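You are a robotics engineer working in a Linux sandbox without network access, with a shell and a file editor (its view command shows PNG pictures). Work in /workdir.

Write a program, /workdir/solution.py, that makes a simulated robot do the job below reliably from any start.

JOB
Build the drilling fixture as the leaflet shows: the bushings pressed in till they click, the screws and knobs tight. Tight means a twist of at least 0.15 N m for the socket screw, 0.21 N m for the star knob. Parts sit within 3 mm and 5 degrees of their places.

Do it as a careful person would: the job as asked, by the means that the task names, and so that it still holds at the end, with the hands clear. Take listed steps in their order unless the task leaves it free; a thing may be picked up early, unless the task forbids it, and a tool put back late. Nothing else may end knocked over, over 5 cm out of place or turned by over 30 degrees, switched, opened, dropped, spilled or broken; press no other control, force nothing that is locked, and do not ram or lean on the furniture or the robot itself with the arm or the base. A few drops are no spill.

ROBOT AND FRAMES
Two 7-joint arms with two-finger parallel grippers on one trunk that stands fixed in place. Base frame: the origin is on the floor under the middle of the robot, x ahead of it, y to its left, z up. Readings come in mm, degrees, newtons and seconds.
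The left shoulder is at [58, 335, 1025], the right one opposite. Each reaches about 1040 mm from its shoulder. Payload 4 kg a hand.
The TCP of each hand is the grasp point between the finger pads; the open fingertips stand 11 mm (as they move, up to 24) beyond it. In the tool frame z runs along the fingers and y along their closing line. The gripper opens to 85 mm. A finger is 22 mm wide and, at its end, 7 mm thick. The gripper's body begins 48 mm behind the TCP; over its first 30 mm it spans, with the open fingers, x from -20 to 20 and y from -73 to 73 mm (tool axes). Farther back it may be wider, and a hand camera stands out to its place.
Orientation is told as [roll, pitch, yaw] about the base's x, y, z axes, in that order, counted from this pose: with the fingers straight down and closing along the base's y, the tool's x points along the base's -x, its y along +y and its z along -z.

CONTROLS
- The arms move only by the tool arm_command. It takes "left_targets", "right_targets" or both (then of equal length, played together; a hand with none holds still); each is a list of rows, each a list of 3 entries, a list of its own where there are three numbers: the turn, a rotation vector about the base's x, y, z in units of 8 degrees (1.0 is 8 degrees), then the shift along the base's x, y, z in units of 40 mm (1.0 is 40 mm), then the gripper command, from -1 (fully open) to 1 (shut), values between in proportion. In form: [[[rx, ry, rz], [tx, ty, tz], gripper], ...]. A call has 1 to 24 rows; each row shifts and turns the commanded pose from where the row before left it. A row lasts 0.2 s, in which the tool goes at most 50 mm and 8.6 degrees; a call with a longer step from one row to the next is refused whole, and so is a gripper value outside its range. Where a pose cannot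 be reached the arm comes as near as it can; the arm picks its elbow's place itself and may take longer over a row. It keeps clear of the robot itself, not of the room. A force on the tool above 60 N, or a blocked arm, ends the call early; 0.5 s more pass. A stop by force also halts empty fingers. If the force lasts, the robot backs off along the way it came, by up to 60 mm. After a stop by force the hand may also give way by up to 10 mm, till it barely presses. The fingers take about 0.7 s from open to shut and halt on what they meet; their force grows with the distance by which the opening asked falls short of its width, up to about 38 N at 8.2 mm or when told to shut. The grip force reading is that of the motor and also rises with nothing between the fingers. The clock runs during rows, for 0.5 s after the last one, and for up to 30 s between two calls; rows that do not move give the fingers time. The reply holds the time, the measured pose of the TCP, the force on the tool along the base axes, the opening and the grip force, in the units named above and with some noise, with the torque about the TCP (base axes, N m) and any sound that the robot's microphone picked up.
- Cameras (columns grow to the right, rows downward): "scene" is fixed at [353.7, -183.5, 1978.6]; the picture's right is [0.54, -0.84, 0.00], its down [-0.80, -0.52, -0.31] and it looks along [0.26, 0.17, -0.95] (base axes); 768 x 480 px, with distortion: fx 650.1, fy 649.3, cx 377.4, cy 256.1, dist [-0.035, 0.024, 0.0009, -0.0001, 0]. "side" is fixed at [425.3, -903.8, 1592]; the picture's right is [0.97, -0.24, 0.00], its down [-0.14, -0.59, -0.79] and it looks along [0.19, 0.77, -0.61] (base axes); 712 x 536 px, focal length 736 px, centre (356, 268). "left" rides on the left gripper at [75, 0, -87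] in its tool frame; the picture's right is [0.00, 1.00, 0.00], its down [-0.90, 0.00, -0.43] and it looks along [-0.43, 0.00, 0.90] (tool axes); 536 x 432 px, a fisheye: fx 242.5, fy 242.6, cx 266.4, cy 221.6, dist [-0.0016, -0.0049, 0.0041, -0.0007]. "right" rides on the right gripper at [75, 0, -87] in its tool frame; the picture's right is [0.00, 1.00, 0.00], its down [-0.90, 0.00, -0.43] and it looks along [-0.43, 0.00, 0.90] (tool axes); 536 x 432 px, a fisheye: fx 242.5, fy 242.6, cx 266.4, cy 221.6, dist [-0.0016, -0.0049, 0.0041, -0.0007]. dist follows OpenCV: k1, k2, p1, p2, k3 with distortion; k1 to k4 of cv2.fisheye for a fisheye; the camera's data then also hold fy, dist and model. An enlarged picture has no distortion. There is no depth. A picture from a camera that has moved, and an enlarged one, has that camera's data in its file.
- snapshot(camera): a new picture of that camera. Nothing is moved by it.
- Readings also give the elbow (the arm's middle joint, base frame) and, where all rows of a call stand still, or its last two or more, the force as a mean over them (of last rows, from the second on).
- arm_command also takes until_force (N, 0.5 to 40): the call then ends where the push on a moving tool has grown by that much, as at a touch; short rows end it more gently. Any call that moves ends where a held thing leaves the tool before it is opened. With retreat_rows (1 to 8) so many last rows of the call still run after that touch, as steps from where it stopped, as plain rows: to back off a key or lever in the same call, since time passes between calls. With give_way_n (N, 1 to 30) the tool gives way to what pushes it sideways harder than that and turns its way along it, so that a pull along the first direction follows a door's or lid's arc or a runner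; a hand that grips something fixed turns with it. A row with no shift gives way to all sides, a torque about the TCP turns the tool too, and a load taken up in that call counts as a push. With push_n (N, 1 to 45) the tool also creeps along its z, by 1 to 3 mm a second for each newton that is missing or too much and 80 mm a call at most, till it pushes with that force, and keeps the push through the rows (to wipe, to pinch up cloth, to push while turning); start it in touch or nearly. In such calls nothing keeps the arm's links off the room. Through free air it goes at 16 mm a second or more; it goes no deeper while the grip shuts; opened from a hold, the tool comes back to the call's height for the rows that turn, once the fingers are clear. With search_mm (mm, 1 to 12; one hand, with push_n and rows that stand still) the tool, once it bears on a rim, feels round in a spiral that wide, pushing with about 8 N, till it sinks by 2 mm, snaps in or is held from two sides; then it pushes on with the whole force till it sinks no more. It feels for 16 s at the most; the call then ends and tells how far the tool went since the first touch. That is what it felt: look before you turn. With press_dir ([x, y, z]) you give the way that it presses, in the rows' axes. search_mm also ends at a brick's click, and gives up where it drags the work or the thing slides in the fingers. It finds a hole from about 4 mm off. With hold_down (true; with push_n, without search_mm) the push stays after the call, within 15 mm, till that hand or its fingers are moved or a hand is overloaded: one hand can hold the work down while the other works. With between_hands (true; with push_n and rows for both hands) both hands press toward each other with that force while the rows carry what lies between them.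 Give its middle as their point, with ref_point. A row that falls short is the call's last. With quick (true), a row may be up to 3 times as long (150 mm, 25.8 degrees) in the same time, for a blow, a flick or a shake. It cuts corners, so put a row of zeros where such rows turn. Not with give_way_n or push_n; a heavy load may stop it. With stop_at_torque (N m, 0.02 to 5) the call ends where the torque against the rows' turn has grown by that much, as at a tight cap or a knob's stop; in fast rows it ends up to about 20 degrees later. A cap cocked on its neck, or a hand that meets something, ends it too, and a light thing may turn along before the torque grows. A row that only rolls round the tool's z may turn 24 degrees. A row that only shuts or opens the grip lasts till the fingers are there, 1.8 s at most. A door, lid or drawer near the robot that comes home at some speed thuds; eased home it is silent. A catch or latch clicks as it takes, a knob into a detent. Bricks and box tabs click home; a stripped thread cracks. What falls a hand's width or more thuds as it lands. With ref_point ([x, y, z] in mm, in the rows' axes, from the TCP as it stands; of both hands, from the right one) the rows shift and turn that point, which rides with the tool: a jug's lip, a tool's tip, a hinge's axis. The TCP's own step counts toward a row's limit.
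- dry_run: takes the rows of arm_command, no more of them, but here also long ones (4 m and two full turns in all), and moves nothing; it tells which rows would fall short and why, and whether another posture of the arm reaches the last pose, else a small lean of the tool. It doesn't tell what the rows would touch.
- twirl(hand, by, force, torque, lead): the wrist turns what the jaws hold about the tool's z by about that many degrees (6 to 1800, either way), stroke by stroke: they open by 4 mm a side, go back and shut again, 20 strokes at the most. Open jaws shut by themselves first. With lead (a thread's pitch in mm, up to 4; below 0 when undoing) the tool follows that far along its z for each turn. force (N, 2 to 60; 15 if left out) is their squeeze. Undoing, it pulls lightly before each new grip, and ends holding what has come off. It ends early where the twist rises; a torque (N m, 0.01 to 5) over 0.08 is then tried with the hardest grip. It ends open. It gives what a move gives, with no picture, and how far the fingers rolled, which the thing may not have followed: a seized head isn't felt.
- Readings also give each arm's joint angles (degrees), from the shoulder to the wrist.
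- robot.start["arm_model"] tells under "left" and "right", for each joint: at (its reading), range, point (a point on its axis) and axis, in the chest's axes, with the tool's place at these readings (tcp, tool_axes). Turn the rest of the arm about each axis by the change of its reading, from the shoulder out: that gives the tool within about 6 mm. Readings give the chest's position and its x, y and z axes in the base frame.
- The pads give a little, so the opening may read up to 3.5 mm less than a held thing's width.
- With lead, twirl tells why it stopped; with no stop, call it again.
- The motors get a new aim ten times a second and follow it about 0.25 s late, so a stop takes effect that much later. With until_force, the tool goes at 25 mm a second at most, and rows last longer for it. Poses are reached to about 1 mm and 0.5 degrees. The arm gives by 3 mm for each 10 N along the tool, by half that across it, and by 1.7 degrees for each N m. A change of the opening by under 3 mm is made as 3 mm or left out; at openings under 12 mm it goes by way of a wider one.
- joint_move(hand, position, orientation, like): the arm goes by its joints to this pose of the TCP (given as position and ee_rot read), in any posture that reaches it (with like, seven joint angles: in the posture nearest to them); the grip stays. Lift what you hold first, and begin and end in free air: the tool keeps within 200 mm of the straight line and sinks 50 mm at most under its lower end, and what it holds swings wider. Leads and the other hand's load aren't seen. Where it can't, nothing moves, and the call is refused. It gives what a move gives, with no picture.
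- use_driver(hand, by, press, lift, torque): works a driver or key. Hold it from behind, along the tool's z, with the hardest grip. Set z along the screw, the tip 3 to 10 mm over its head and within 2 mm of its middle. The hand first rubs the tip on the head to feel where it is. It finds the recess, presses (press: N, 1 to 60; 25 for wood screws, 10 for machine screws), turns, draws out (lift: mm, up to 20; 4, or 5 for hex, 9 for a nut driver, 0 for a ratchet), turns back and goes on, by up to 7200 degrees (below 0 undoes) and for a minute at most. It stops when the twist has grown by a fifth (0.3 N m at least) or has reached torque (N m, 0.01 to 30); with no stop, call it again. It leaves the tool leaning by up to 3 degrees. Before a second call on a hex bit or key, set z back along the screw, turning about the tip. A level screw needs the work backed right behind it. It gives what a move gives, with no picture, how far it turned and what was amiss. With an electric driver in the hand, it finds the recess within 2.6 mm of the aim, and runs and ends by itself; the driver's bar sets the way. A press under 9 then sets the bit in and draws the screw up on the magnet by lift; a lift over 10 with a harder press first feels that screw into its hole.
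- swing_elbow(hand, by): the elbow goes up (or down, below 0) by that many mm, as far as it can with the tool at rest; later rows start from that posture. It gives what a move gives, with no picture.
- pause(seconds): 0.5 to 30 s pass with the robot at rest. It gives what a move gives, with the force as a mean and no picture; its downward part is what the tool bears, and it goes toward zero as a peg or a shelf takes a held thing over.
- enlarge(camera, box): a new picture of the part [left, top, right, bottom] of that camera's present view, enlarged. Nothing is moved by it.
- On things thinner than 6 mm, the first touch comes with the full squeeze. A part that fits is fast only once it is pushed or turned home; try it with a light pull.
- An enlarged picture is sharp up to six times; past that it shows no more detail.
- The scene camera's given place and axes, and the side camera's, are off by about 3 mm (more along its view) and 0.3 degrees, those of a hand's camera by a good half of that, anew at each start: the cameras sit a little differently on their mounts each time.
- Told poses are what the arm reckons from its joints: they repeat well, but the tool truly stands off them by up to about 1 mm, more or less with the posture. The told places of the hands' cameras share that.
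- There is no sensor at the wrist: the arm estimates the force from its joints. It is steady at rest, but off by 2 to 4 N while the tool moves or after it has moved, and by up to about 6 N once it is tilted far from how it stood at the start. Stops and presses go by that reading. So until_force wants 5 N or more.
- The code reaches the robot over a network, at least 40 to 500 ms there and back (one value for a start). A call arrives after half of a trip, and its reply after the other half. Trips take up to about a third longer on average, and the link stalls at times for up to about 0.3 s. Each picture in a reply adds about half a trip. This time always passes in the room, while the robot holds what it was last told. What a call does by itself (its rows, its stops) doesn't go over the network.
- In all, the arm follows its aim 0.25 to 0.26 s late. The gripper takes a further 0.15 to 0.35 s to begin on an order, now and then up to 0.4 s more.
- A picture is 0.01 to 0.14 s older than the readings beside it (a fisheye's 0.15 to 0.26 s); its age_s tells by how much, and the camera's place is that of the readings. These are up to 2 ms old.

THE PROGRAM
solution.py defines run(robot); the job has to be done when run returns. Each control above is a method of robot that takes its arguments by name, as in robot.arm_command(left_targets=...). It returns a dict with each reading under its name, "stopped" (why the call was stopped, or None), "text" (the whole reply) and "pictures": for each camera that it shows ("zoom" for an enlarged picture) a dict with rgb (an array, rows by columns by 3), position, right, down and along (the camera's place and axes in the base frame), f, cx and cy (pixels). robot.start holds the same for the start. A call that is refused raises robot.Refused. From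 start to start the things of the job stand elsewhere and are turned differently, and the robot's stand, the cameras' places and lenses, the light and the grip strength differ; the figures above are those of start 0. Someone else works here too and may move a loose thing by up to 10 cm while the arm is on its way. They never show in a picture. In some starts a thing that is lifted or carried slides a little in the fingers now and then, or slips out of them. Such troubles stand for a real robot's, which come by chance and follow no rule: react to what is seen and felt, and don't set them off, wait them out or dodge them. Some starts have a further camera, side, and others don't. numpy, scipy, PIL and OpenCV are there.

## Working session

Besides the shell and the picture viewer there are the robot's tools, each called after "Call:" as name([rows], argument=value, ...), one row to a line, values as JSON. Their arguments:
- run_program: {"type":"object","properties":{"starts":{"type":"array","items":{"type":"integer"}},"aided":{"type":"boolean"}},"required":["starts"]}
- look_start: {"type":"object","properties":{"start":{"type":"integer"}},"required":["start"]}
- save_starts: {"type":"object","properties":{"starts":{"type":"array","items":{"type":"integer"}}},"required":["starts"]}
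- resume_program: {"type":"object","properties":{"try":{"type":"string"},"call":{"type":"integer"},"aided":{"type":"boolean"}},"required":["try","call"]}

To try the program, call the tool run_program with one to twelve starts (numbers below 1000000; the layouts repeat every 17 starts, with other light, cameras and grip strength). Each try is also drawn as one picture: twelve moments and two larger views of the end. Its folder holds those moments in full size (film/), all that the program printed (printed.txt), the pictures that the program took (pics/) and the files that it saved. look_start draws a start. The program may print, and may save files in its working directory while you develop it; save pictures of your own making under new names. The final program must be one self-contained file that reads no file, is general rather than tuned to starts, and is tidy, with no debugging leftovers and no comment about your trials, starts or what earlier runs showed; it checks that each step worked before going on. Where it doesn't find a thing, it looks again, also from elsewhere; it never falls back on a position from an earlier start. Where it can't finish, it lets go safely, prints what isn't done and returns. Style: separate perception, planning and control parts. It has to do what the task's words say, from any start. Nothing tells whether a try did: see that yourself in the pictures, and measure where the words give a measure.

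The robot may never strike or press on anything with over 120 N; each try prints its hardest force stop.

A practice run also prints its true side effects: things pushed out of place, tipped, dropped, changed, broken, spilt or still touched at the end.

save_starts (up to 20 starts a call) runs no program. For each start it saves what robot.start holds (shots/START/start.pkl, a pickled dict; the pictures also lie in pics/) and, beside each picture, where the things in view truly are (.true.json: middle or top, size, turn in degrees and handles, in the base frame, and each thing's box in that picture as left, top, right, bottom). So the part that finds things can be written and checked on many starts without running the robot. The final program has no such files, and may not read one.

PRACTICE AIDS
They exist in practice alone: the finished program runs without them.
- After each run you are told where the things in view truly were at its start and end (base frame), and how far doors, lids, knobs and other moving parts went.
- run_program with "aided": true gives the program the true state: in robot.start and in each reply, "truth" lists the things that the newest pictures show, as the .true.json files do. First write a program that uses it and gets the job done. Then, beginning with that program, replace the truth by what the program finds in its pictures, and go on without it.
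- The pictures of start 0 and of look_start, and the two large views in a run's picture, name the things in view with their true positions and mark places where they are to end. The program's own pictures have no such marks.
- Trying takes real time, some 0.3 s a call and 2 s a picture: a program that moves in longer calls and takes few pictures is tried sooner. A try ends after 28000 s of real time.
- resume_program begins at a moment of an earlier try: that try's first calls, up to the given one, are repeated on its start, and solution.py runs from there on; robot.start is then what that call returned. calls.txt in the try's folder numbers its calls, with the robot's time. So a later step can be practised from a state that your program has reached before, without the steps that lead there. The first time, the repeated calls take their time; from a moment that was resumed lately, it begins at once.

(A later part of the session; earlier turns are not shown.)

View /workdir/pics/m0.png

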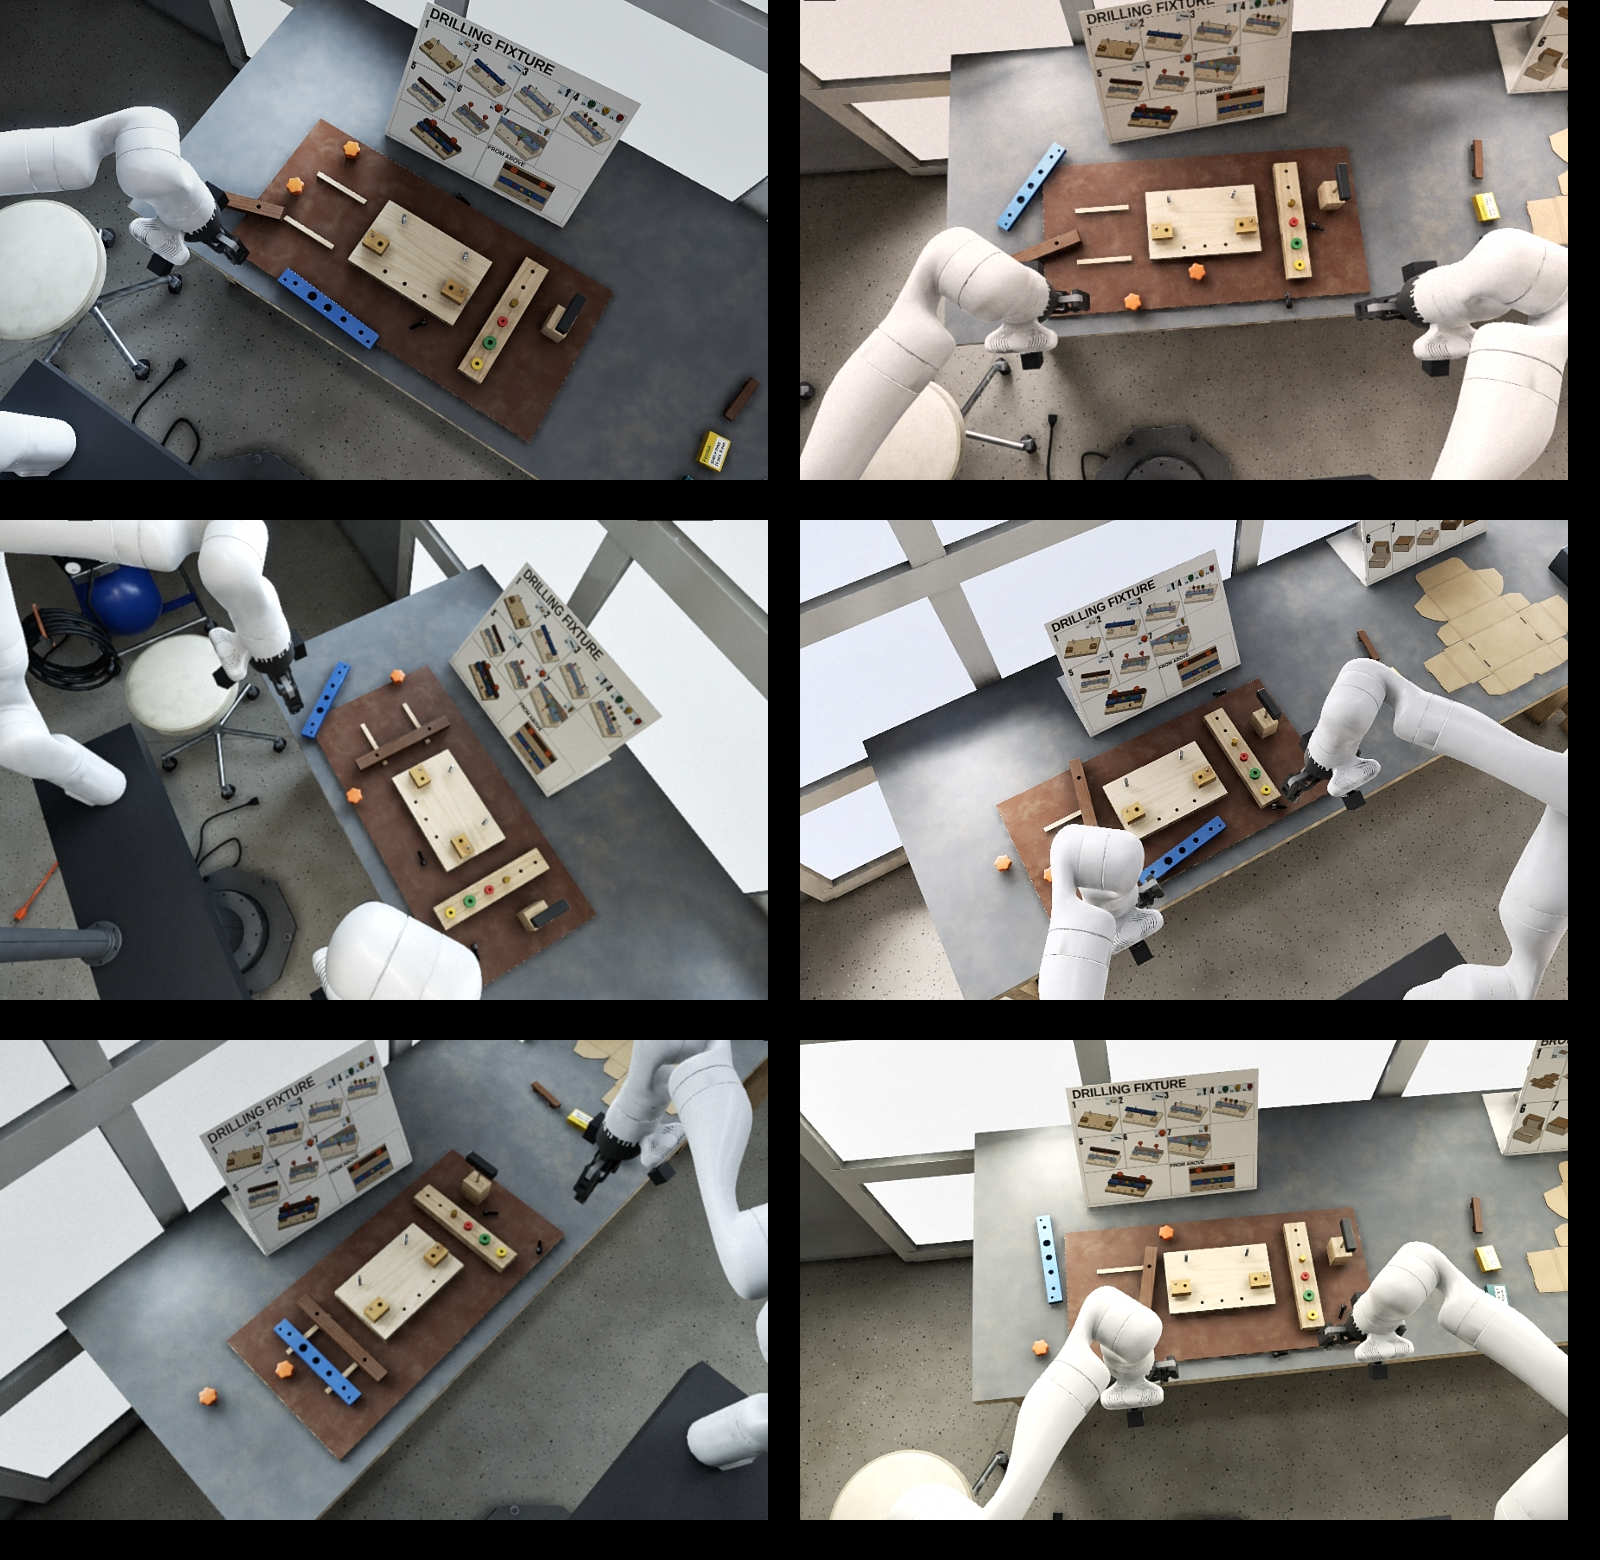

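View /workdir/pics/m1.png

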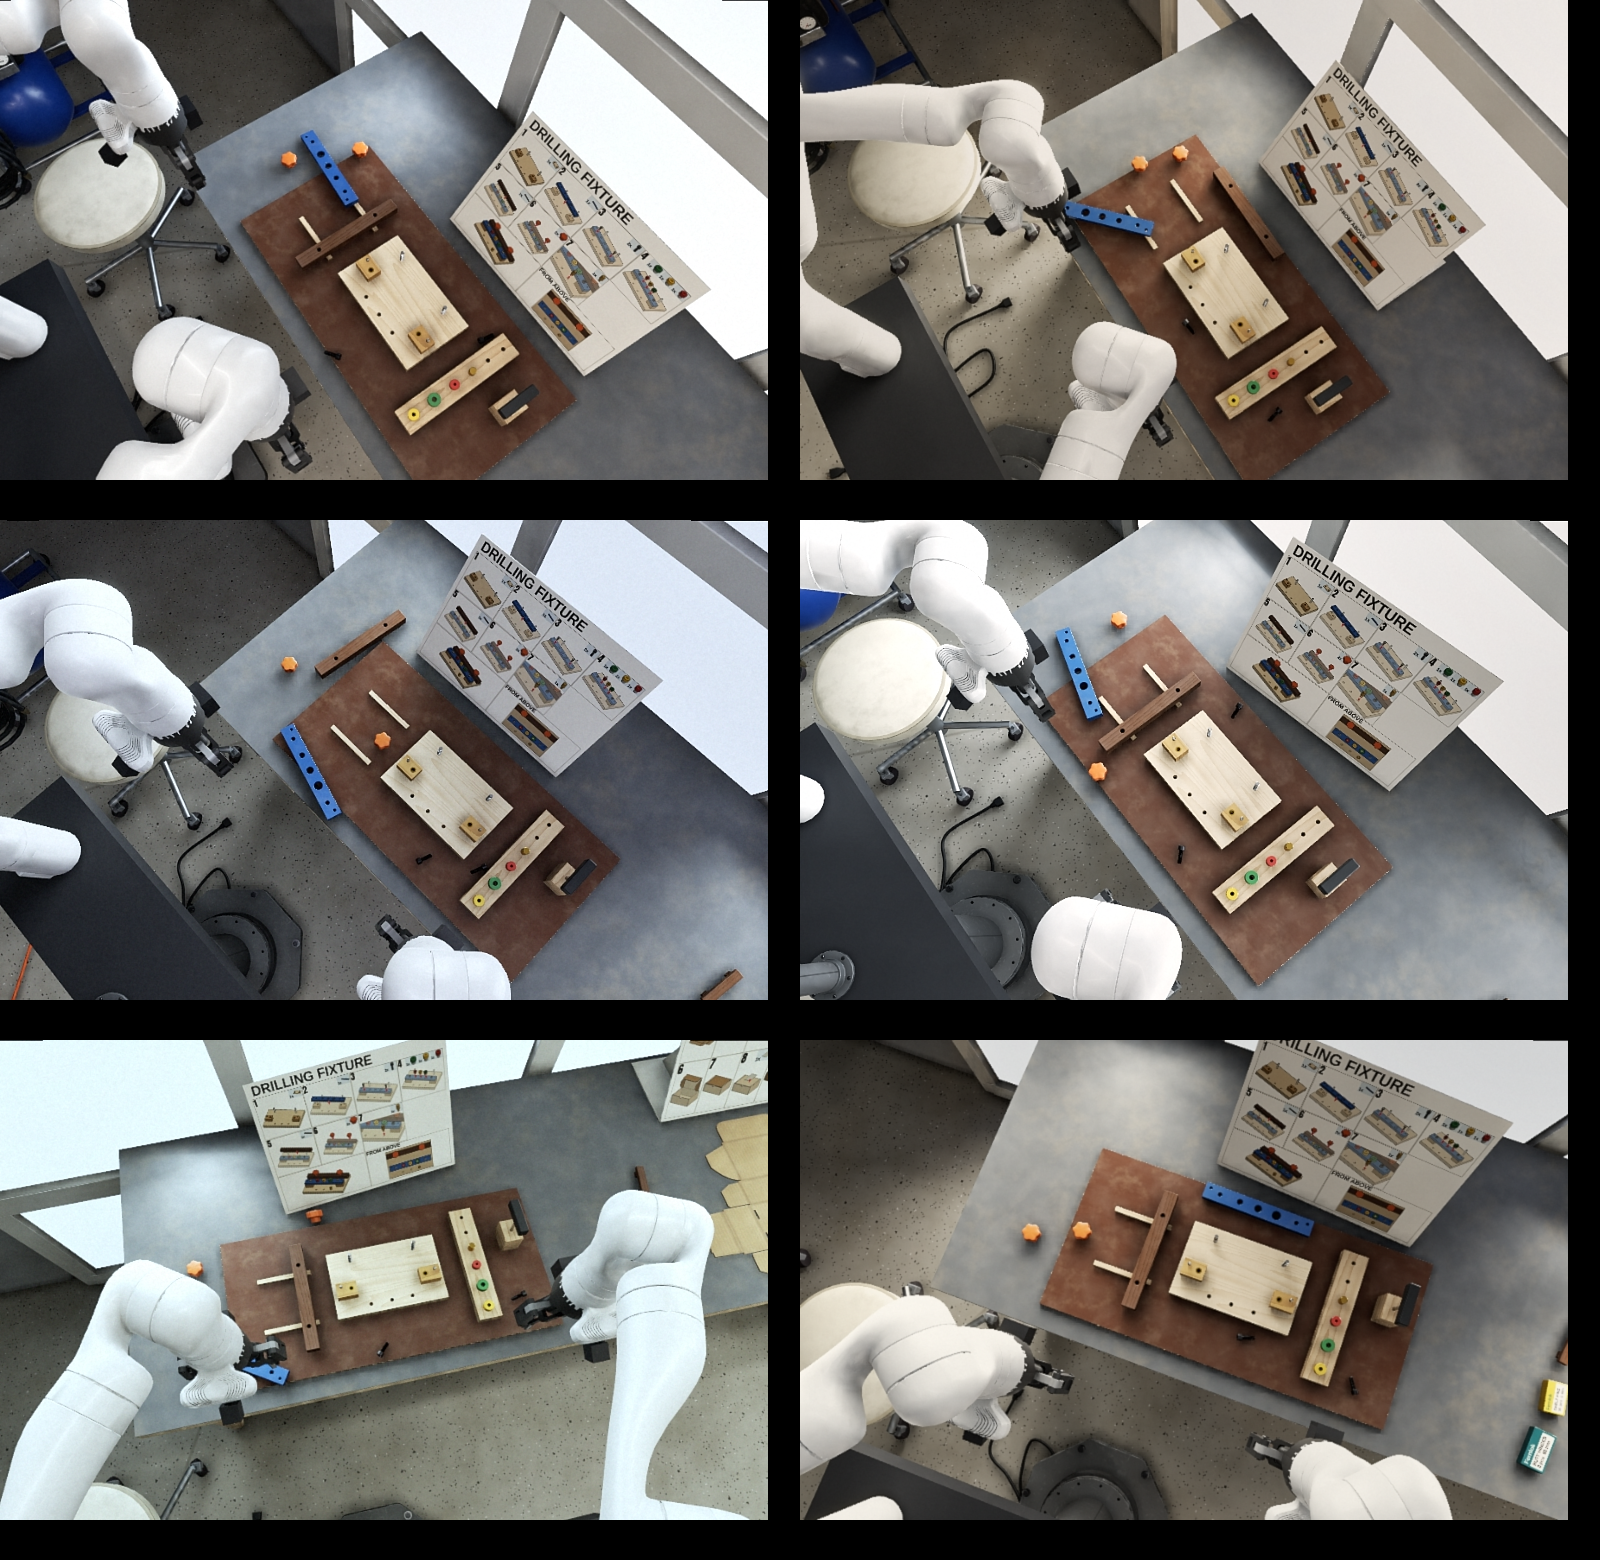

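View /workdir/pics/m2.png

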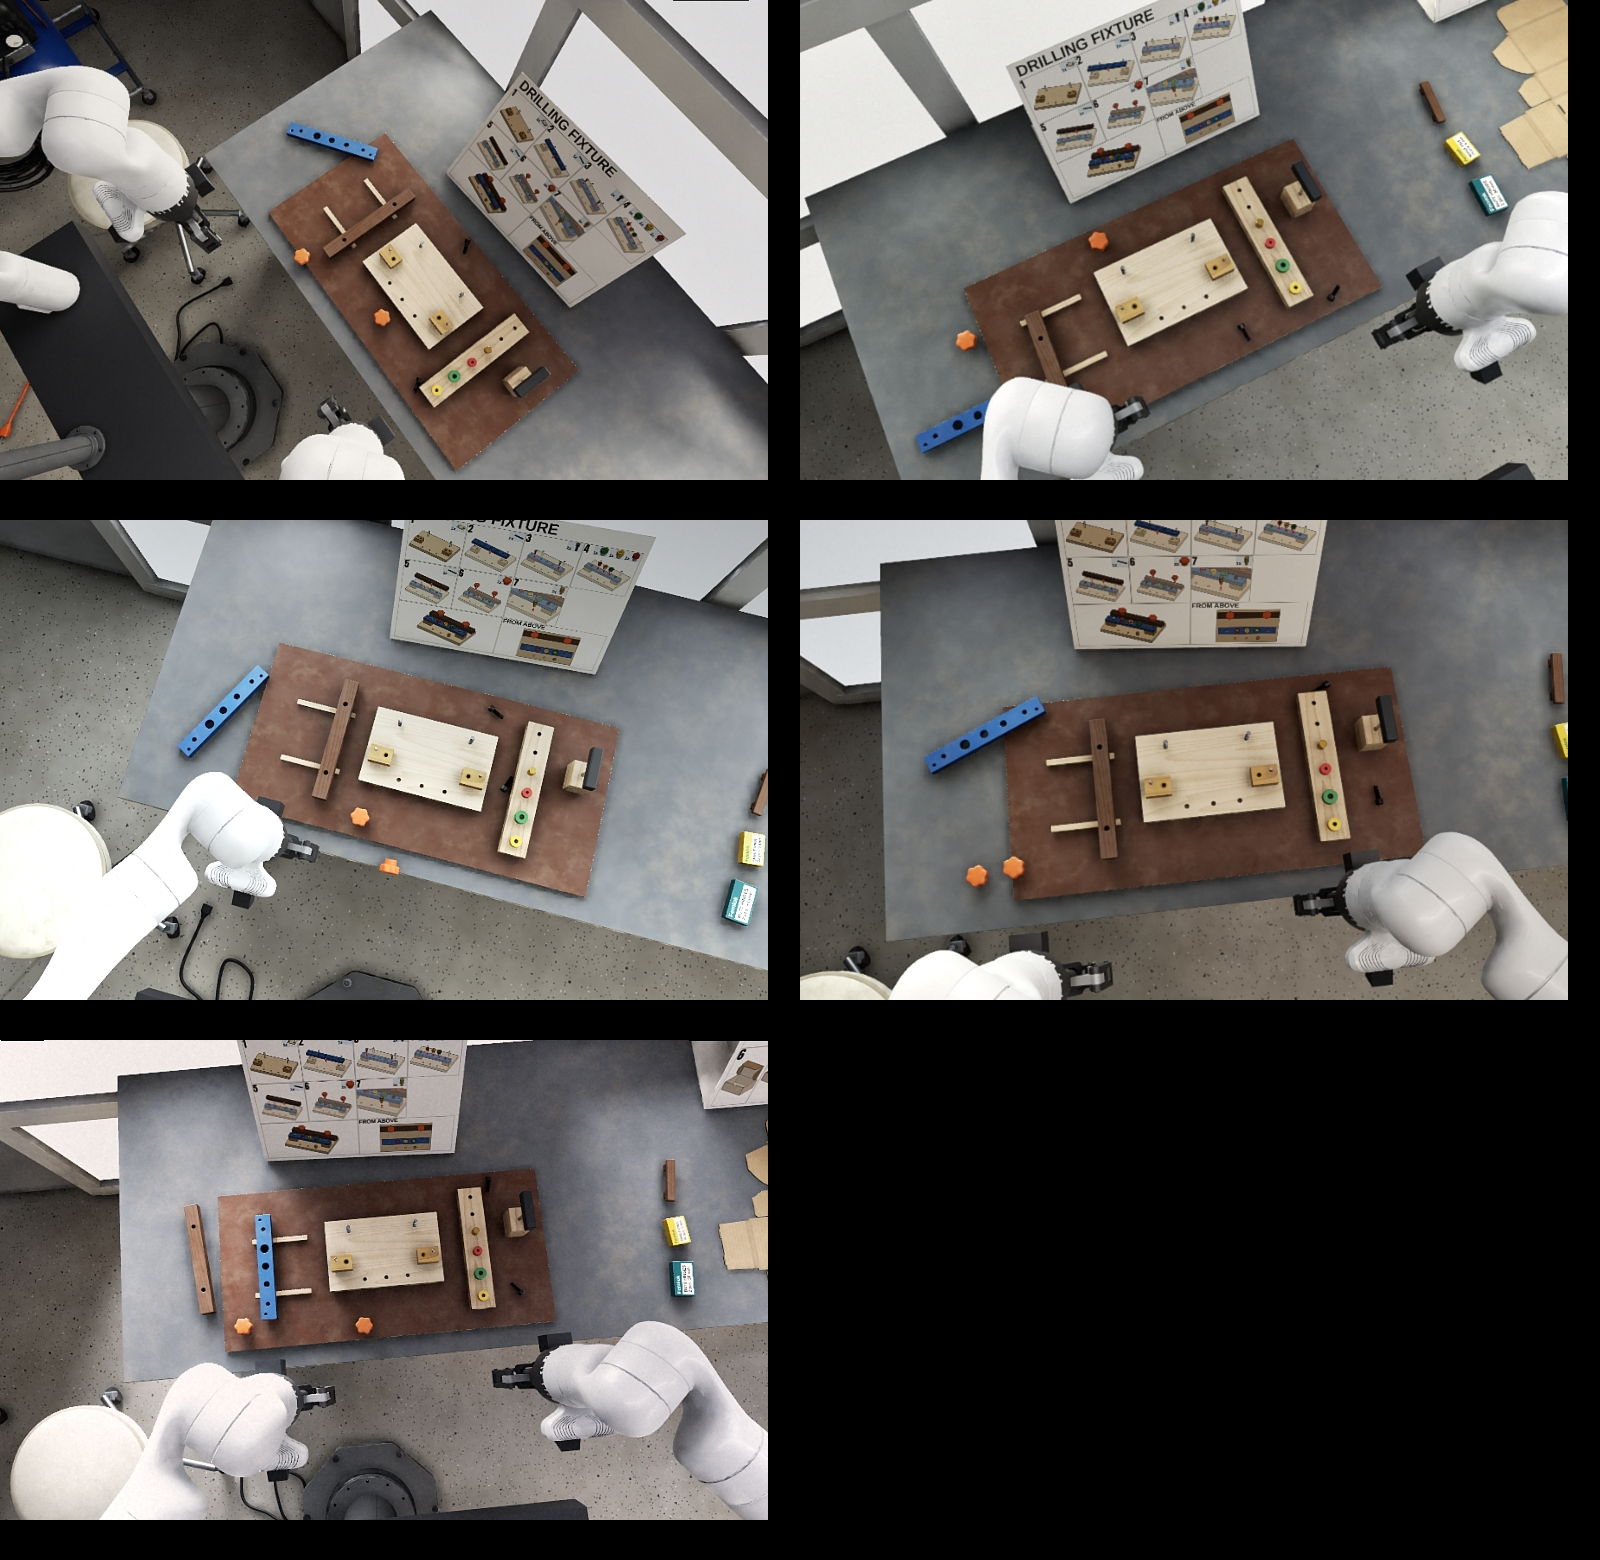

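```bash
cd /workdir; python3 -c "
import json,pickle
for i in range(17):
    s=pickle.load(open(f'shots/{i}/start.pkl','rb'))
    print('==',i,s['left_position'],s['left_ee_rot'],s['right_position'],s['right_ee_rot'],s['chest position'],list(s['pictures']), s['pictures']['scene']['position'])
    seen={}
    for c in ['scene','side','left','right']:
        try: T=json.load(open(f'shots/{i}/pics/000_{c}.true.json'))['things']
        except: continue
        for t in T: seen[(t['name'],tuple(t['centre']))]=t
    for t in seen.values(): print('  ',t['name'],t['centre'],t['size'],t['yaw'],t['tilt'],t['foot_top_z'],{k:v for k,v in t.items() if k not in ('name','centre','size','yaw','tilt','foot_top_z','box')})
"
```

```text
== 0 [498.7, 216.2, 999.8] [0.0, 0.0, 0.1] [293.7, -586.7, 1096.0] [0.0, -0.1, 0.0] [0.1, -0.0, 1024.7] ['scene', 'right', 'left', 'side'] [ 353.7 -183.5 1978.6]
   bushing bridge [549.0, 48.0, 756.0] [224.0, 32.0, 14.0] 86.0 0 [749.0, 763.0] {}
   fixture fence [622.0, 346.0, 757.0] [240.0, 28.0, 22.0] 106.0 3 [740.0, 775.0] {}
   stop pin [747.0, -245.0, 773.0] [14.0, 14.0, 31.0] -90.0 0 [758.0, 789.0] {}
   socket screw [617.0, -113.0, 754.0] [13.0, 13.0, 34.0] -148.0 83 [744.0, 764.0] {}
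   socket screw [891.0, -53.0, 745.0] [13.0, 13.0, 34.0] -162.0 83 [735.0, 755.0] {}
   star knob [851.0, 196.0, 762.0] [31.0, 36.0, 26.0] 81.0 0 [749.0, 774.0] {}
   star knob [720.0, 246.0, 762.0] [31.0, 36.0, 26.0] -137.0 0 [749.0, 774.0] {}
   red drill bushing [705.0, -245.0, 770.0] [19.0, 19.0, 24.0] -90.0 0 [758.0, 782.0] {}
   yellow drill bushing [610.0, -245.0, 770.0] [22.0, 22.0, 24.0] -90.0 0 [758.0, 782.0] {}
   green drill bushing [657.0, -245.0, 770.0] [25.0, 25.0, 24.0] -90.0 0 [758.0, 782.0] {}
   drilling fixture base [725.0, -50.0, 777.0] [240.0, 150.0, 56.0] -90.0 0 [749.0, 805.0] {}
   fixture parts board [715.0, -50.0, 769.0] [700.0, 340.0, 59.0] -90.0 0 [740.0, 799.0] {}
== 1 [527.7, 129.8, 1014.8] [0.0, 0.0, 0.0] [476.6, -407.3, 1060.6] [-0.1, 0.1, 0.0] [-0.1, -0.1, 1024.9] ['scene', 'right', 'left', 'side'] [ 419.4  -70.1 1842.2]
   bushing bridge [838.0, 223.0, 754.0] [224.0, 32.0, 14.0] 142.0 5 [740.0, 768.0] {}
   fixture fence [677.0, 233.0, 758.0] [240.0, 28.0, 22.0] -73.0 3 [740.0, 776.0] {}
   stop pin [747.0, -345.0, 773.0] [14.0, 14.0, 31.0] -90.0 0 [758.0, 789.0] {}
   socket screw [695.0, -402.0, 754.0] [13.0, 13.0, 34.0] -178.0 83 [744.0, 764.0] {}
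   socket screw [540.0, -318.0, 751.0] [13.0, 13.0, 34.0] -171.0 108 [739.0, 762.0] {}
   star knob [560.0, 12.0, 762.0] [31.0, 36.0, 26.0] 98.0 0 [749.0, 774.0] {}
   star knob [614.0, -128.0, 762.0] [31.0, 36.0, 26.0] 102.0 0 [749.0, 774.0] {}
   red drill bushing [705.0, -345.0, 770.0] [19.0, 19.0, 24.0] -90.0 0 [758.0, 782.0] {}
   yellow drill bushing [610.0, -345.0, 770.0] [22.0, 22.0, 24.0] -90.0 0 [758.0, 782.0] {}
   green drill bushing [657.0, -345.0, 770.0] [25.0, 25.0, 24.0] -90.0 0 [758.0, 782.0] {}
   t-handle hex key [760.0, -435.0, 812.0] [20.0, 76.0, 114.0] -90.0 0 [755.0, 869.0] {}
   drilling fixture base [725.0, -150.0, 777.0] [240.0, 150.0, 56.0] -90.0 0 [749.0, 805.0] {}
== 2 [511.0, 186.7, 1028.4] [0.0, -0.3, 0.0] [458.1, -293.4, 1098.9] [-0.1, -0.1, -0.1] [-0.0, 0.0, 1024.6] ['scene', 'right', 'left', 'side'] [ 454.2 -267.8 1745.8]
   bushing bridge [613.0, 281.0, 754.0] [224.0, 32.0, 14.0] -140.0 5 [740.0, 767.0] {}
   fixture fence [715.0, 82.0, 767.0] [240.0, 28.0, 22.0] 0.0 0 [756.0, 778.0] {}
   stop pin [747.0, -295.0, 773.0] [14.0, 14.0, 31.0] -90.0 0 [758.0, 789.0] {}
   socket screw [618.0, -388.0, 754.0] [13.0, 13.0, 34.0] -165.0 83 [744.0, 764.0] {}
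   socket screw [619.0, -168.0, 754.0] [13.0, 13.0, 34.0] 144.0 83 [744.0, 764.0] {}
   star knob [555.0, 23.0, 762.0] [31.0, 36.0, 26.0] -76.0 0 [749.0, 774.0] {}
   star knob [793.0, 246.0, 762.0] [31.0, 36.0, 26.0] -56.0 0 [749.0, 774.0] {}
   red drill bushing [705.0, -295.0, 770.0] [19.0, 19.0, 24.0] -90.0 0 [758.0, 782.0] {}
   yellow drill bushing [610.0, -295.0, 770.0] [22.0, 22.0, 24.0] -90.0 0 [758.0, 782.0] {}
   green drill bushing [657.0, -295.0, 770.0] [25.0, 25.0, 24.0] -90.0 0 [758.0, 782.0] {}
   t-handle hex key [760.0, -385.0, 812.0] [20.0, 76.0, 114.0] -90.0 0 [755.0, 869.0] {}
   drilling fixture base [725.0, -100.0, 777.0] [240.0, 150.0, 56.0] -90.0 0 [749.0, 805.0] {}
== 3 [441.5, 127.2, 1094.1] [0.0, 0.1, 0.1] [498.7, -291.3, 1034.5] [0.0, -0.1, 0.0] [-0.1, -0.1, 1024.8] ['scene', 'right', 'left', 'side'] [ 202.9  154.6 2123.1]
   bushing bridge [582.0, -65.0, 756.0] [224.0, 32.0, 14.0] 99.0 0 [749.0, 763.0] {}
   fixture fence [772.0, 73.0, 767.0] [240.0, 28.0, 22.0] 167.0 0 [756.0, 778.0] {}
   stop pin [747.0, -295.0, 773.0] [14.0, 14.0, 31.0] -90.0 0 [758.0, 789.0] {}
   socket screw [896.0, -344.0, 745.0] [13.0, 13.0, 34.0] -8.0 83 [734.0, 757.0] {}
   socket screw [568.0, -307.0, 754.0] [13.0, 13.0, 34.0] -180.0 83 [744.0, 764.0] {}
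   star knob [746.0, 287.0, 753.0] [31.0, 36.0, 26.0] 159.0 0 [740.0, 765.0] {}
   star knob [668.0, 205.0, 762.0] [31.0, 36.0, 26.0] 3.0 0 [749.0, 774.0] {}
   red drill bushing [705.0, -295.0, 770.0] [19.0, 19.0, 24.0] -90.0 0 [758.0, 782.0] {}
   yellow drill bushing [610.0, -295.0, 770.0] [22.0, 22.0, 24.0] -90.0 0 [758.0, 782.0] {}
   green drill bushing [657.0, -295.0, 770.0] [25.0, 25.0, 24.0] -90.0 0 [758.0, 782.0] {}
   t-handle hex key [760.0, -385.0, 812.0] [20.0, 76.0, 114.0] -90.0 0 [755.0, 869.0] {}
   fixture parts board [715.0, -100.0, 769.0] [700.0, 340.0, 59.0] -90.0 0 [740.0, 799.0] {}
   drilling fixture base [725.0, -100.0, 777.0] [240.0, 150.0, 56.0] -90.0 0 [749.0, 805.0] {}
== 4 [461.7, 582.6, 1040.9] [0.0, 0.0, 0.0] [523.0, -421.7, 1044.2] [0.0, 0.0, 0.0] [-0.1, 0.2, 1024.9] ['scene', 'right', 'left', 'side'] [ 361.6  268.4 1882.6]
   bushing bridge [715.0, 100.0, 763.0] [224.0, 32.0, 14.0] 0.0 0 [756.0, 770.0] {}
   fixture fence [715.0, 32.0, 767.0] [240.0, 28.0, 22.0] 0.0 0 [756.0, 778.0] {}
   stop pin [747.0, -345.0, 773.0] [14.0, 14.0, 31.0] -90.0 0 [758.0, 789.0] {}
   socket screw [565.0, -429.0, 754.0] [13.0, 13.0, 34.0] -122.0 83 [744.0, 764.0] {}
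   socket screw [698.0, -420.0, 754.0] [13.0, 13.0, 34.0] -67.0 83 [744.0, 764.0] {}
   star knob [745.0, 157.0, 762.0] [31.0, 36.0, 26.0] -27.0 0 [749.0, 774.0] {}
   star knob [814.0, 299.0, 753.0] [31.0, 36.0, 26.0] -121.0 0 [740.0, 765.0] {}
   red drill bushing [705.0, -345.0, 770.0] [19.0, 19.0, 24.0] -90.0 0 [758.0, 782.0] {}
   yellow drill bushing [610.0, -345.0, 770.0] [22.0, 22.0, 24.0] -90.0 0 [758.0, 782.0] {}
   green drill bushing [657.0, -345.0, 770.0] [25.0, 25.0, 24.0] -90.0 0 [758.0, 782.0] {}
   t-handle hex key [760.0, -435.0, 812.0] [20.0, 76.0, 114.0] -90.0 0 [755.0, 869.0] {}
   fixture parts board [715.0, -150.0, 769.0] [700.0, 340.0, 59.0] -90.0 0 [740.0, 799.0] {}
   drilling fixture base [725.0, -150.0, 777.0] [240.0, 150.0, 56.0] -90.0 0 [749.0, 805.0] {}
== 5 [434.9, 147.9, 1056.1] [0.0, 0.0, 0.0] [480.7, -253.2, 999.6] [0.1, 0.1, 0.0] [0.1, -0.0, 1024.8] ['scene', 'right', 'left', 'side'] [ 174.6  104.3 2139.8]
   bushing bridge [822.0, 338.0, 747.0] [224.0, 32.0, 14.0] 6.0 0 [740.0, 754.0] {}
   fixture fence [696.0, 119.0, 767.0] [240.0, 28.0, 22.0] 169.0 0 [756.0, 778.0] {}
   stop pin [747.0, -245.0, 773.0] [14.0, 14.0, 31.0] -90.0 0 [758.0, 789.0] {}
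   socket screw [618.0, -319.0, 754.0] [13.0, 13.0, 34.0] -143.0 83 [744.0, 764.0] {}
   socket screw [537.0, -166.0, 745.0] [13.0, 13.0, 34.0] -21.0 83 [735.0, 755.0] {}
   star knob [850.0, 59.0, 762.0] [31.0, 36.0, 26.0] 17.0 0 [749.0, 774.0] {}
   star knob [602.0, 363.0, 753.0] [31.0, 36.0, 26.0] -113.0 0 [740.0, 765.0] {}
   red drill bushing [705.0, -245.0, 770.0] [19.0, 19.0, 24.0] -90.0 0 [758.0, 782.0] {}
   yellow drill bushing [610.0, -245.0, 770.0] [22.0, 22.0, 24.0] -90.0 0 [758.0, 782.0] {}
   green drill bushing [657.0, -245.0, 770.0] [25.0, 25.0, 24.0] -90.0 0 [758.0, 782.0] {}
   t-handle hex key [760.0, -335.0, 812.0] [20.0, 76.0, 114.0] -90.0 0 [755.0, 869.0] {}
   fixture parts board [715.0, -50.0, 769.0] [700.0, 340.0, 59.0] -90.0 0 [740.0, 799.0] {}
   drilling fixture base [725.0, -50.0, 777.0] [240.0, 150.0, 56.0] -90.0 0 [749.0, 805.0] {}
== 6 [507.6, 274.6, 1046.5] [-0.1, 0.0, 0.0] [428.9, -165.4, 1085.7] [0.0, 0.0, 0.0] [-0.0, 0.1, 1024.8] ['scene', 'right', 'left', 'side'] [ 488.  -300.1 1806. ]
   bushing bridge [774.0, 298.0, 757.0] [224.0, 32.0, 14.0] 85.0 5 [740.0, 774.0] {}
   fixture fence [715.0, 132.0, 767.0] [240.0, 28.0, 22.0] 0.0 0 [756.0, 778.0] {}
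   stop pin [747.0, -245.0, 773.0] [14.0, 14.0, 31.0] -90.0 0 [758.0, 789.0] {}
   socket screw [818.0, -207.0, 754.0] [13.0, 13.0, 34.0] 55.0 83 [744.0, 764.0] {}
   socket screw [550.0, -62.0, 754.0] [13.0, 13.0, 34.0] 120.0 79 [744.0, 763.0] {}
   star knob [855.0, 292.0, 762.0] [31.0, 36.0, 26.0] 125.0 0 [749.0, 774.0] {}
   star knob [711.0, 366.0, 753.0] [31.0, 36.0, 26.0] -96.0 0 [740.0, 765.0] {}
   red drill bushing [705.0, -245.0, 770.0] [19.0, 19.0, 24.0] -90.0 0 [758.0, 782.0] {}
   yellow drill bushing [610.0, -245.0, 770.0] [22.0, 22.0, 24.0] -90.0 0 [758.0, 782.0] {}
   green drill bushing [657.0, -245.0, 770.0] [25.0, 25.0, 24.0] -90.0 0 [758.0, 782.0] {}
   t-handle hex key [760.0, -335.0, 812.0] [20.0, 76.0, 114.0] -90.0 0 [755.0, 869.0] {}
== 7 [488.6, 237.9, 1055.0] [0.0, 0.0, 0.0] [451.1, -90.0, 1072.7] [0.0, -0.1, 0.0] [0.2, 0.0, 1024.8] ['scene', 'right', 'left', 'side'] [ 426.3 -227.8 2058. ]
   bushing bridge [598.0, 332.0, 759.0] [224.0, 32.0, 14.0] 131.0 4 [747.0, 772.0] {}
   fixture fence [867.0, 170.0, 760.0] [240.0, 28.0, 22.0] -92.0 0 [749.0, 771.0] {}
   stop pin [747.0, -145.0, 773.0] [14.0, 14.0, 31.0] -90.0 0 [758.0, 789.0] {}
   socket screw [665.0, -210.0, 754.0] [13.0, 13.0, 34.0] -104.0 83 [744.0, 764.0] {}
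   socket screw [621.0, 28.0, 754.0] [13.0, 13.0, 34.0] -150.0 83 [744.0, 764.0] {}
   star knob [822.0, 368.0, 762.0] [31.0, 36.0, 26.0] -50.0 0 [749.0, 774.0] {}
   star knob [732.0, 396.0, 762.0] [31.0, 36.0, 26.0] 56.0 0 [749.0, 774.0] {}
   red drill bushing [705.0, -145.0, 770.0] [19.0, 19.0, 24.0] -90.0 0 [758.0, 782.0] {}
   yellow drill bushing [610.0, -145.0, 770.0] [22.0, 22.0, 24.0] -90.0 0 [758.0, 782.0] {}
   green drill bushing [657.0, -145.0, 770.0] [25.0, 25.0, 24.0] -90.0 0 [758.0, 782.0] {}
   t-handle hex key [760.0, -235.0, 812.0] [20.0, 76.0, 114.0] -90.0 0 [755.0, 869.0] {}
   drilling fixture base [725.0, 50.0, 777.0] [240.0, 150.0, 56.0] -90.0 0 [749.0, 805.0] {}
   fixture parts board [715.0, 50.0, 769.0] [700.0, 340.0, 59.0] -90.0 0 [740.0, 799.0] {}
== 8 [439.6, 135.4, 1083.5] [0.0, 0.0, 0.0] [451.9, -302.4, 1040.8] [0.1, 0.0, -0.1] [0.0, -0.2, 1024.8] ['scene', 'right', 'left', 'side'] [ 462.  -211.2 1803.2]
   bushing bridge [555.0, 86.0, 756.0] [224.0, 32.0, 14.0] -106.0 0 [749.0, 763.0] {}
   fixture fence [842.0, 229.0, 751.0] [240.0, 28.0, 22.0] -7.0 0 [740.0, 762.0] {}
   stop pin [747.0, -345.0, 773.0] [14.0, 14.0, 31.0] -90.0 0 [758.0, 789.0] {}
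   socket screw [658.0, -306.0, 754.0] [13.0, 13.0, 34.0] -137.0 83 [744.0, 764.0] {}
   socket screw [596.0, -213.0, 754.0] [13.0, 13.0, 34.0] -84.0 83 [744.0, 764.0] {}
   star knob [709.0, 24.0, 762.0] [31.0, 36.0, 26.0] 2.0 0 [749.0, 774.0] {}
   star knob [689.0, 301.0, 753.0] [31.0, 36.0, 26.0] -130.0 0 [740.0, 765.0] {}
   red drill bushing [705.0, -345.0, 770.0] [19.0, 19.0, 24.0] -90.0 0 [758.0, 782.0] {}
   yellow drill bushing [610.0, -345.0, 770.0] [22.0, 22.0, 24.0] -90.0 0 [758.0, 782.0] {}
   green drill bushing [657.0, -345.0, 770.0] [25.0, 25.0, 24.0] -90.0 0 [758.0, 782.0] {}
   t-handle hex key [760.0, -435.0, 812.0] [20.0, 76.0, 114.0] -90.0 0 [755.0, 869.0] {}
   fixture parts board [715.0, -150.0, 769.0] [700.0, 340.0, 59.0] -90.0 0 [740.0, 799.0] {}
   drilling fixture base [725.0, -150.0, 777.0] [240.0, 150.0, 56.0] -90.0 0 [749.0, 805.0] {}
== 9 [534.4, 98.4, 994.8] [0.0, 0.0, 0.0] [445.1, -311.9, 1064.9] [0.0, -0.1, 0.0] [-0.0, 0.0, 1024.7] ['scene', 'right', 'left', 'side'] [ 494.9 -329.9 1785.1]
   bushing bridge [655.0, 201.0, 756.0] [224.0, 32.0, 14.0] -107.0 5 [740.0, 772.0] {}
   fixture fence [715.0, 32.0, 767.0] [240.0, 28.0, 22.0] 0.0 0 [756.0, 778.0] {}
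   stop pin [747.0, -345.0, 773.0] [14.0, 14.0, 31.0] -90.0 0 [758.0, 789.0] {}
   socket screw [584.0, -228.0, 754.0] [13.0, 13.0, 34.0] 158.0 83 [744.0, 764.0] {}
   socket screw [856.0, -71.0, 754.0] [13.0, 13.0, 34.0] -95.0 83 [744.0, 764.0] {}
   star knob [796.0, 247.0, 753.0] [31.0, 36.0, 26.0] -166.0 0 [740.0, 765.0] {}
   star knob [558.0, -2.0, 762.0] [31.0, 36.0, 26.0] -120.0 0 [749.0, 774.0] {}
   red drill bushing [705.0, -345.0, 770.0] [19.0, 19.0, 24.0] -90.0 0 [758.0, 782.0] {}
   yellow drill bushing [610.0, -345.0, 770.0] [22.0, 22.0, 24.0] -90.0 0 [758.0, 782.0] {}
   green drill bushing [657.0, -345.0, 770.0] [25.0, 25.0, 24.0] -90.0 0 [758.0, 782.0] {}
   drilling fixture base [725.0, -150.0, 777.0] [240.0, 150.0, 56.0] -90.0 0 [749.0, 805.0] {}
   t-handle hex key [760.0, -435.0, 812.0] [20.0, 76.0, 114.0] -90.0 0 [755.0, 869.0] {}
   fixture parts board [715.0, -150.0, 769.0] [700.0, 340.0, 59.0] -90.0 0 [740.0, 799.0] {}
== 10 [529.2, 123.0, 1022.0] [0.0, 0.0, 0.0] [506.1, -370.7, 1023.9] [-0.1, 0.0, 0.0] [-0.1, 0.0, 1024.9] ['scene', 'right', 'left', 'side'] [ 341.9  -45.8 1800.4]
   bushing bridge [612.0, 192.0, 756.0] [224.0, 32.0, 14.0] 58.0 0 [749.0, 763.0] {}
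   fixture fence [715.0, 32.0, 767.0] [240.0, 28.0, 22.0] 0.0 0 [756.0, 778.0] {}
   stop pin [747.0, -345.0, 773.0] [14.0, 14.0, 31.0] -90.0 0 [758.0, 789.0] {}
   socket screw [570.0, -110.0, 754.0] [13.0, 13.0, 34.0] -109.0 83 [744.0, 764.0] {}
   socket screw [623.0, -421.0, 754.0] [13.0, 13.0, 34.0] 168.0 83 [744.0, 764.0] {}
   star knob [834.0, 258.0, 753.0] [31.0, 36.0, 26.0] 155.0 0 [740.0, 765.0] {}
   star knob [906.0, -23.0, 755.0] [31.0, 36.0, 26.0] 104.0 65 [728.0, 782.0] {}
   red drill bushing [705.0, -345.0, 770.0] [19.0, 19.0, 24.0] -90.0 0 [758.0, 782.0] {}
   yellow drill bushing [610.0, -345.0, 770.0] [22.0, 22.0, 24.0] -90.0 0 [758.0, 782.0] {}
   green drill bushing [657.0, -345.0, 770.0] [25.0, 25.0, 24.0] -90.0 0 [758.0, 782.0] {}
   t-handle hex key [760.0, -435.0, 812.0] [20.0, 76.0, 114.0] -90.0 0 [755.0, 869.0] {}
   fixture parts board [715.0, -150.0, 769.0] [700.0, 340.0, 59.0] -90.0 0 [740.0, 799.0] {}
   drilling fixture base [725.0, -150.0, 777.0] [240.0, 150.0, 56.0] -90.0 0 [749.0, 805.0] {}
== 11 [449.5, 98.5, 1042.8] [-0.1, 0.0, 0.0] [461.0, -287.6, 1033.7] [0.1, 0.0, -0.1] [0.1, -0.0, 1024.6] ['scene', 'right', 'left', 'side'] [ 512.  -101.1 1800.2]
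   bushing bridge [867.0, -137.0, 756.0] [224.0, 32.0, 14.0] -91.0 0 [749.0, 763.0] {}
   fixture fence [715.0, 32.0, 767.0] [240.0, 28.0, 22.0] 0.0 0 [756.0, 778.0] {}
   stop pin [747.0, -345.0, 773.0] [14.0, 14.0, 31.0] -90.0 0 [758.0, 789.0] {}
   socket screw [604.0, -419.0, 754.0] [13.0, 13.0, 34.0] -34.0 83 [744.0, 764.0] {}
   socket screw [620.0, -199.0, 754.0] [13.0, 13.0, 34.0] -137.0 83 [744.0, 764.0] {}
   star knob [705.0, 170.0, 762.0] [31.0, 36.0, 26.0] 10.0 0 [749.0, 774.0] {}
   star knob [669.0, 264.0, 753.0] [31.0, 36.0, 26.0] 71.0 0 [740.0, 765.0] {}
   red drill bushing [705.0, -345.0, 770.0] [19.0, 19.0, 24.0] -90.0 0 [758.0, 782.0] {}
   yellow drill bushing [610.0, -345.0, 770.0] [22.0, 22.0, 24.0] -90.0 0 [758.0, 782.0] {}
   green drill bushing [657.0, -345.0, 770.0] [25.0, 25.0, 24.0] -90.0 0 [758.0, 782.0] {}
   t-handle hex key [760.0, -435.0, 812.0] [20.0, 76.0, 114.0] -90.0 0 [755.0, 869.0] {}
   fixture parts board [715.0, -150.0, 769.0] [700.0, 340.0, 59.0] -90.0 0 [740.0, 799.0] {}
   drilling fixture base [725.0, -150.0, 777.0] [240.0, 150.0, 56.0] -90.0 0 [749.0, 805.0] {}
== 12 [444.7, 117.3, 1084.3] [0.0, 0.0, 0.0] [450.5, -304.6, 1068.0] [0.0, -0.1, 0.0] [-0.1, 0.0, 1024.9] ['scene', 'right', 'left', 'side'] [ 530.3 -249.2 1828.1]
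   bushing bridge [767.0, 255.0, 753.0] [224.0, 32.0, 14.0] 123.0 3 [740.0, 766.0] {}
   fixture fence [715.0, 32.0, 767.0] [240.0, 28.0, 22.0] 0.0 0 [756.0, 778.0] {}
   stop pin [747.0, -345.0, 773.0] [14.0, 14.0, 31.0] -90.0 0 [758.0, 789.0] {}
   socket screw [860.0, -139.0, 754.0] [13.0, 13.0, 34.0] -78.0 83 [744.0, 764.0] {}
   socket screw [584.0, -315.0, 754.0] [13.0, 13.0, 34.0] 146.0 83 [744.0, 764.0] {}
   star knob [610.0, -156.0, 762.0] [31.0, 36.0, 26.0] -28.0 0 [749.0, 774.0] {}
   star knob [548.0, 59.0, 762.0] [31.0, 36.0, 26.0] 15.0 0 [749.0, 774.0] {}
   red drill bushing [705.0, -345.0, 770.0] [19.0, 19.0, 24.0] -90.0 0 [758.0, 782.0] {}
   yellow drill bushing [610.0, -345.0, 770.0] [22.0, 22.0, 24.0] -90.0 0 [758.0, 782.0] {}
   green drill bushing [657.0, -345.0, 770.0] [25.0, 25.0, 24.0] -90.0 0 [758.0, 782.0] {}
   t-handle hex key [760.0, -435.0, 812.0] [20.0, 76.0, 114.0] -90.0 0 [755.0, 869.0] {}
   fixture parts board [715.0, -150.0, 769.0] [700.0, 340.0, 59.0] -90.0 0 [740.0, 799.0] {}
   drilling fixture base [725.0, -150.0, 777.0] [240.0, 150.0, 56.0] -90.0 0 [749.0, 805.0] {}
== 13 [521.3, 153.5, 1030.5] [-0.1, 0.0, 0.0] [463.3, -284.6, 1063.2] [0.0, -0.1, 0.0] [-0.0, -0.1, 1024.9] ['scene', 'right', 'left', 'side'] [ 464.3   63.5 1877.2]
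   bushing bridge [656.0, 355.0, 753.0] [224.0, 32.0, 14.0] 90.0 3 [740.0, 766.0] {}
   fixture fence [658.0, 207.0, 767.0] [240.0, 28.0, 22.0] -3.0 0 [756.0, 778.0] {}
   stop pin [747.0, -245.0, 773.0] [14.0, 14.0, 31.0] -90.0 0 [758.0, 789.0] {}
   socket screw [581.0, -129.0, 754.0] [13.0, 13.0, 34.0] 118.0 83 [744.0, 764.0] {}
   socket screw [574.0, -312.0, 754.0] [13.0, 13.0, 34.0] -127.0 83 [744.0, 764.0] {}
   star knob [788.0, 327.0, 753.0] [31.0, 36.0, 26.0] 119.0 0 [740.0, 765.0] {}
   star knob [851.0, 37.0, 762.0] [31.0, 36.0, 26.0] -34.0 0 [749.0, 774.0] {}
   red drill bushing [705.0, -245.0, 770.0] [19.0, 19.0, 24.0] -90.0 0 [758.0, 782.0] {}
   yellow drill bushing [610.0, -245.0, 770.0] [22.0, 22.0, 24.0] -90.0 0 [758.0, 782.0] {}
   green drill bushing [657.0, -245.0, 770.0] [25.0, 25.0, 24.0] -90.0 0 [758.0, 782.0] {}
   t-handle hex key [760.0, -335.0, 812.0] [20.0, 76.0, 114.0] -90.0 0 [755.0, 869.0] {}
   drilling fixture base [725.0, -50.0, 777.0] [240.0, 150.0, 56.0] -90.0 0 [749.0, 805.0] {}
   fixture parts board [715.0, -50.0, 769.0] [700.0, 340.0, 59.0] -90.0 0 [740.0, 799.0] {}
== 14 [482.4, 250.8, 998.2] [0.0, -0.1, 0.1] [427.5, -628.9, 1043.9] [0.1, 0.0, 0.0] [-0.0, -0.1, 1024.7] ['scene', 'right', 'left', 'side'] [ 443.6   74.7 1986.1]
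   bushing bridge [717.0, 464.0, 752.0] [224.0, 32.0, 14.0] 152.0 4 [740.0, 763.0] {}
   fixture fence [715.0, 232.0, 767.0] [240.0, 28.0, 22.0] 0.0 0 [756.0, 778.0] {}
   stop pin [747.0, -145.0, 773.0] [14.0, 14.0, 31.0] -90.0 0 [758.0, 789.0] {}
   socket screw [718.0, -109.0, 754.0] [13.0, 13.0, 34.0] -87.0 83 [744.0, 764.0] {}
   socket screw [851.0, -57.0, 754.0] [13.0, 13.0, 34.0] -178.0 83 [744.0, 764.0] {}
   star knob [507.0, 70.0, 756.0] [31.0, 36.0, 26.0] -87.0 90 [732.0, 779.0] {}
   star knob [581.0, 148.0, 762.0] [31.0, 36.0, 26.0] -117.0 0 [749.0, 774.0] {}
   red drill bushing [705.0, -145.0, 770.0] [19.0, 19.0, 24.0] -90.0 0 [758.0, 782.0] {}
   yellow drill bushing [610.0, -145.0, 770.0] [22.0, 22.0, 24.0] -90.0 0 [758.0, 782.0] {}
   green drill bushing [657.0, -145.0, 770.0] [25.0, 25.0, 24.0] -90.0 0 [758.0, 782.0] {}
   hinge box [610.0, -585.0, 748.0] [75.0, 45.0, 16.0] -6.0 0 [740.0, 756.0] {}
   drilling fixture base [725.0, 50.0, 777.0] [240.0, 150.0, 56.0] -90.0 0 [749.0, 805.0] {}
   fixture parts board [715.0, 50.0, 769.0] [700.0, 340.0, 59.0] -90.0 0 [740.0, 799.0] {}
   shelf pin box [715.0, -590.0, 749.0] [60.0, 40.0, 18.0] 5.0 0 [740.0, 758.0] {}
== 15 [440.3, 132.0, 1075.5] [0.0, 0.0, 0.0] [488.7, -237.3, 998.2] [0.0, 0.0, -0.1] [-0.0, 0.2, 1025.1] ['scene', 'right', 'left', 'side'] [ 499.2  -20.5 1853.7]
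   bushing bridge [835.0, 281.0, 754.0] [224.0, 32.0, 14.0] 113.0 4 [740.0, 768.0] {}
   fixture fence [715.0, 82.0, 767.0] [240.0, 28.0, 22.0] 0.0 0 [756.0, 778.0] {}
   stop pin [747.0, -295.0, 773.0] [14.0, 14.0, 31.0] -90.0 0 [758.0, 789.0] {}
   socket screw [856.0, -315.0, 754.0] [13.0, 13.0, 34.0] 50.0 83 [744.0, 764.0] {}
   socket screw [655.0, -383.0, 754.0] [13.0, 13.0, 34.0] -63.0 83 [744.0, 764.0] {}
   star knob [598.0, 242.0, 762.0] [31.0, 36.0, 26.0] -35.0 0 [749.0, 774.0] {}
   star knob [591.0, 306.0, 753.0] [31.0, 36.0, 26.0] 14.0 0 [740.0, 765.0] {}
   red drill bushing [705.0, -295.0, 770.0] [19.0, 19.0, 24.0] -90.0 0 [758.0, 782.0] {}
   yellow drill bushing [610.0, -295.0, 770.0] [22.0, 22.0, 24.0] -90.0 0 [758.0, 782.0] {}
   green drill bushing [657.0, -295.0, 770.0] [25.0, 25.0, 24.0] -90.0 0 [758.0, 782.0] {}
   t-handle hex key [760.0, -385.0, 812.0] [20.0, 76.0, 114.0] -90.0 0 [755.0, 869.0] {}
   fixture parts board [715.0, -100.0, 769.0] [700.0, 340.0, 59.0] -90.0 0 [740.0, 799.0] {}
   drilling fixture base [725.0, -100.0, 777.0] [240.0, 150.0, 56.0] -90.0 0 [749.0, 805.0] {}
== 16 [454.1, 72.5, 1058.0] [0.0, 0.0, 0.0] [454.4, -298.9, 1049.1] [0.0, 0.0, 0.0] [-0.0, -0.0, 1024.7] ['scene', 'right', 'left', 'side'] [ 490.7  -61.5 1818.6]
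   bushing bridge [715.0, 150.0, 763.0] [224.0, 32.0, 14.0] 0.0 0 [756.0, 770.0] {}
   fixture fence [748.0, 293.0, 751.0] [240.0, 28.0, 22.0] -174.0 0 [740.0, 762.0] {}
   stop pin [747.0, -295.0, 773.0] [14.0, 14.0, 31.0] -90.0 0 [758.0, 789.0] {}
   socket screw [855.0, -341.0, 754.0] [13.0, 13.0, 34.0] -126.0 83 [744.0, 764.0] {}
   socket screw [622.0, -374.0, 754.0] [13.0, 13.0, 34.0] 102.0 83 [744.0, 764.0] {}
   star knob [572.0, -45.0, 762.0] [31.0, 36.0, 26.0] 111.0 0 [749.0, 774.0] {}
   star knob [593.0, 204.0, 762.0] [31.0, 36.0, 26.0] -1.0 0 [749.0, 774.0] {}
   red drill bushing [705.0, -295.0, 770.0] [19.0, 19.0, 24.0] -90.0 0 [758.0, 782.0] {}
   yellow drill bushing [610.0, -295.0, 770.0] [22.0, 22.0, 24.0] -90.0 0 [758.0, 782.0] {}
   green drill bushing [657.0, -295.0, 770.0] [25.0, 25.0, 24.0] -90.0 0 [758.0, 782.0] {}
   t-handle hex key [760.0, -385.0, 812.0] [20.0, 76.0, 114.0] -90.0 0 [755.0, 869.0] {}
   fixture parts board [715.0, -100.0, 769.0] [700.0, 340.0, 59.0] -90.0 0 [740.0, 799.0] {}
   drilling fixture base [725.0, -100.0, 777.0] [240.0, 150.0, 56.0] -90.0 0 [749.0, 805.0] {}
```

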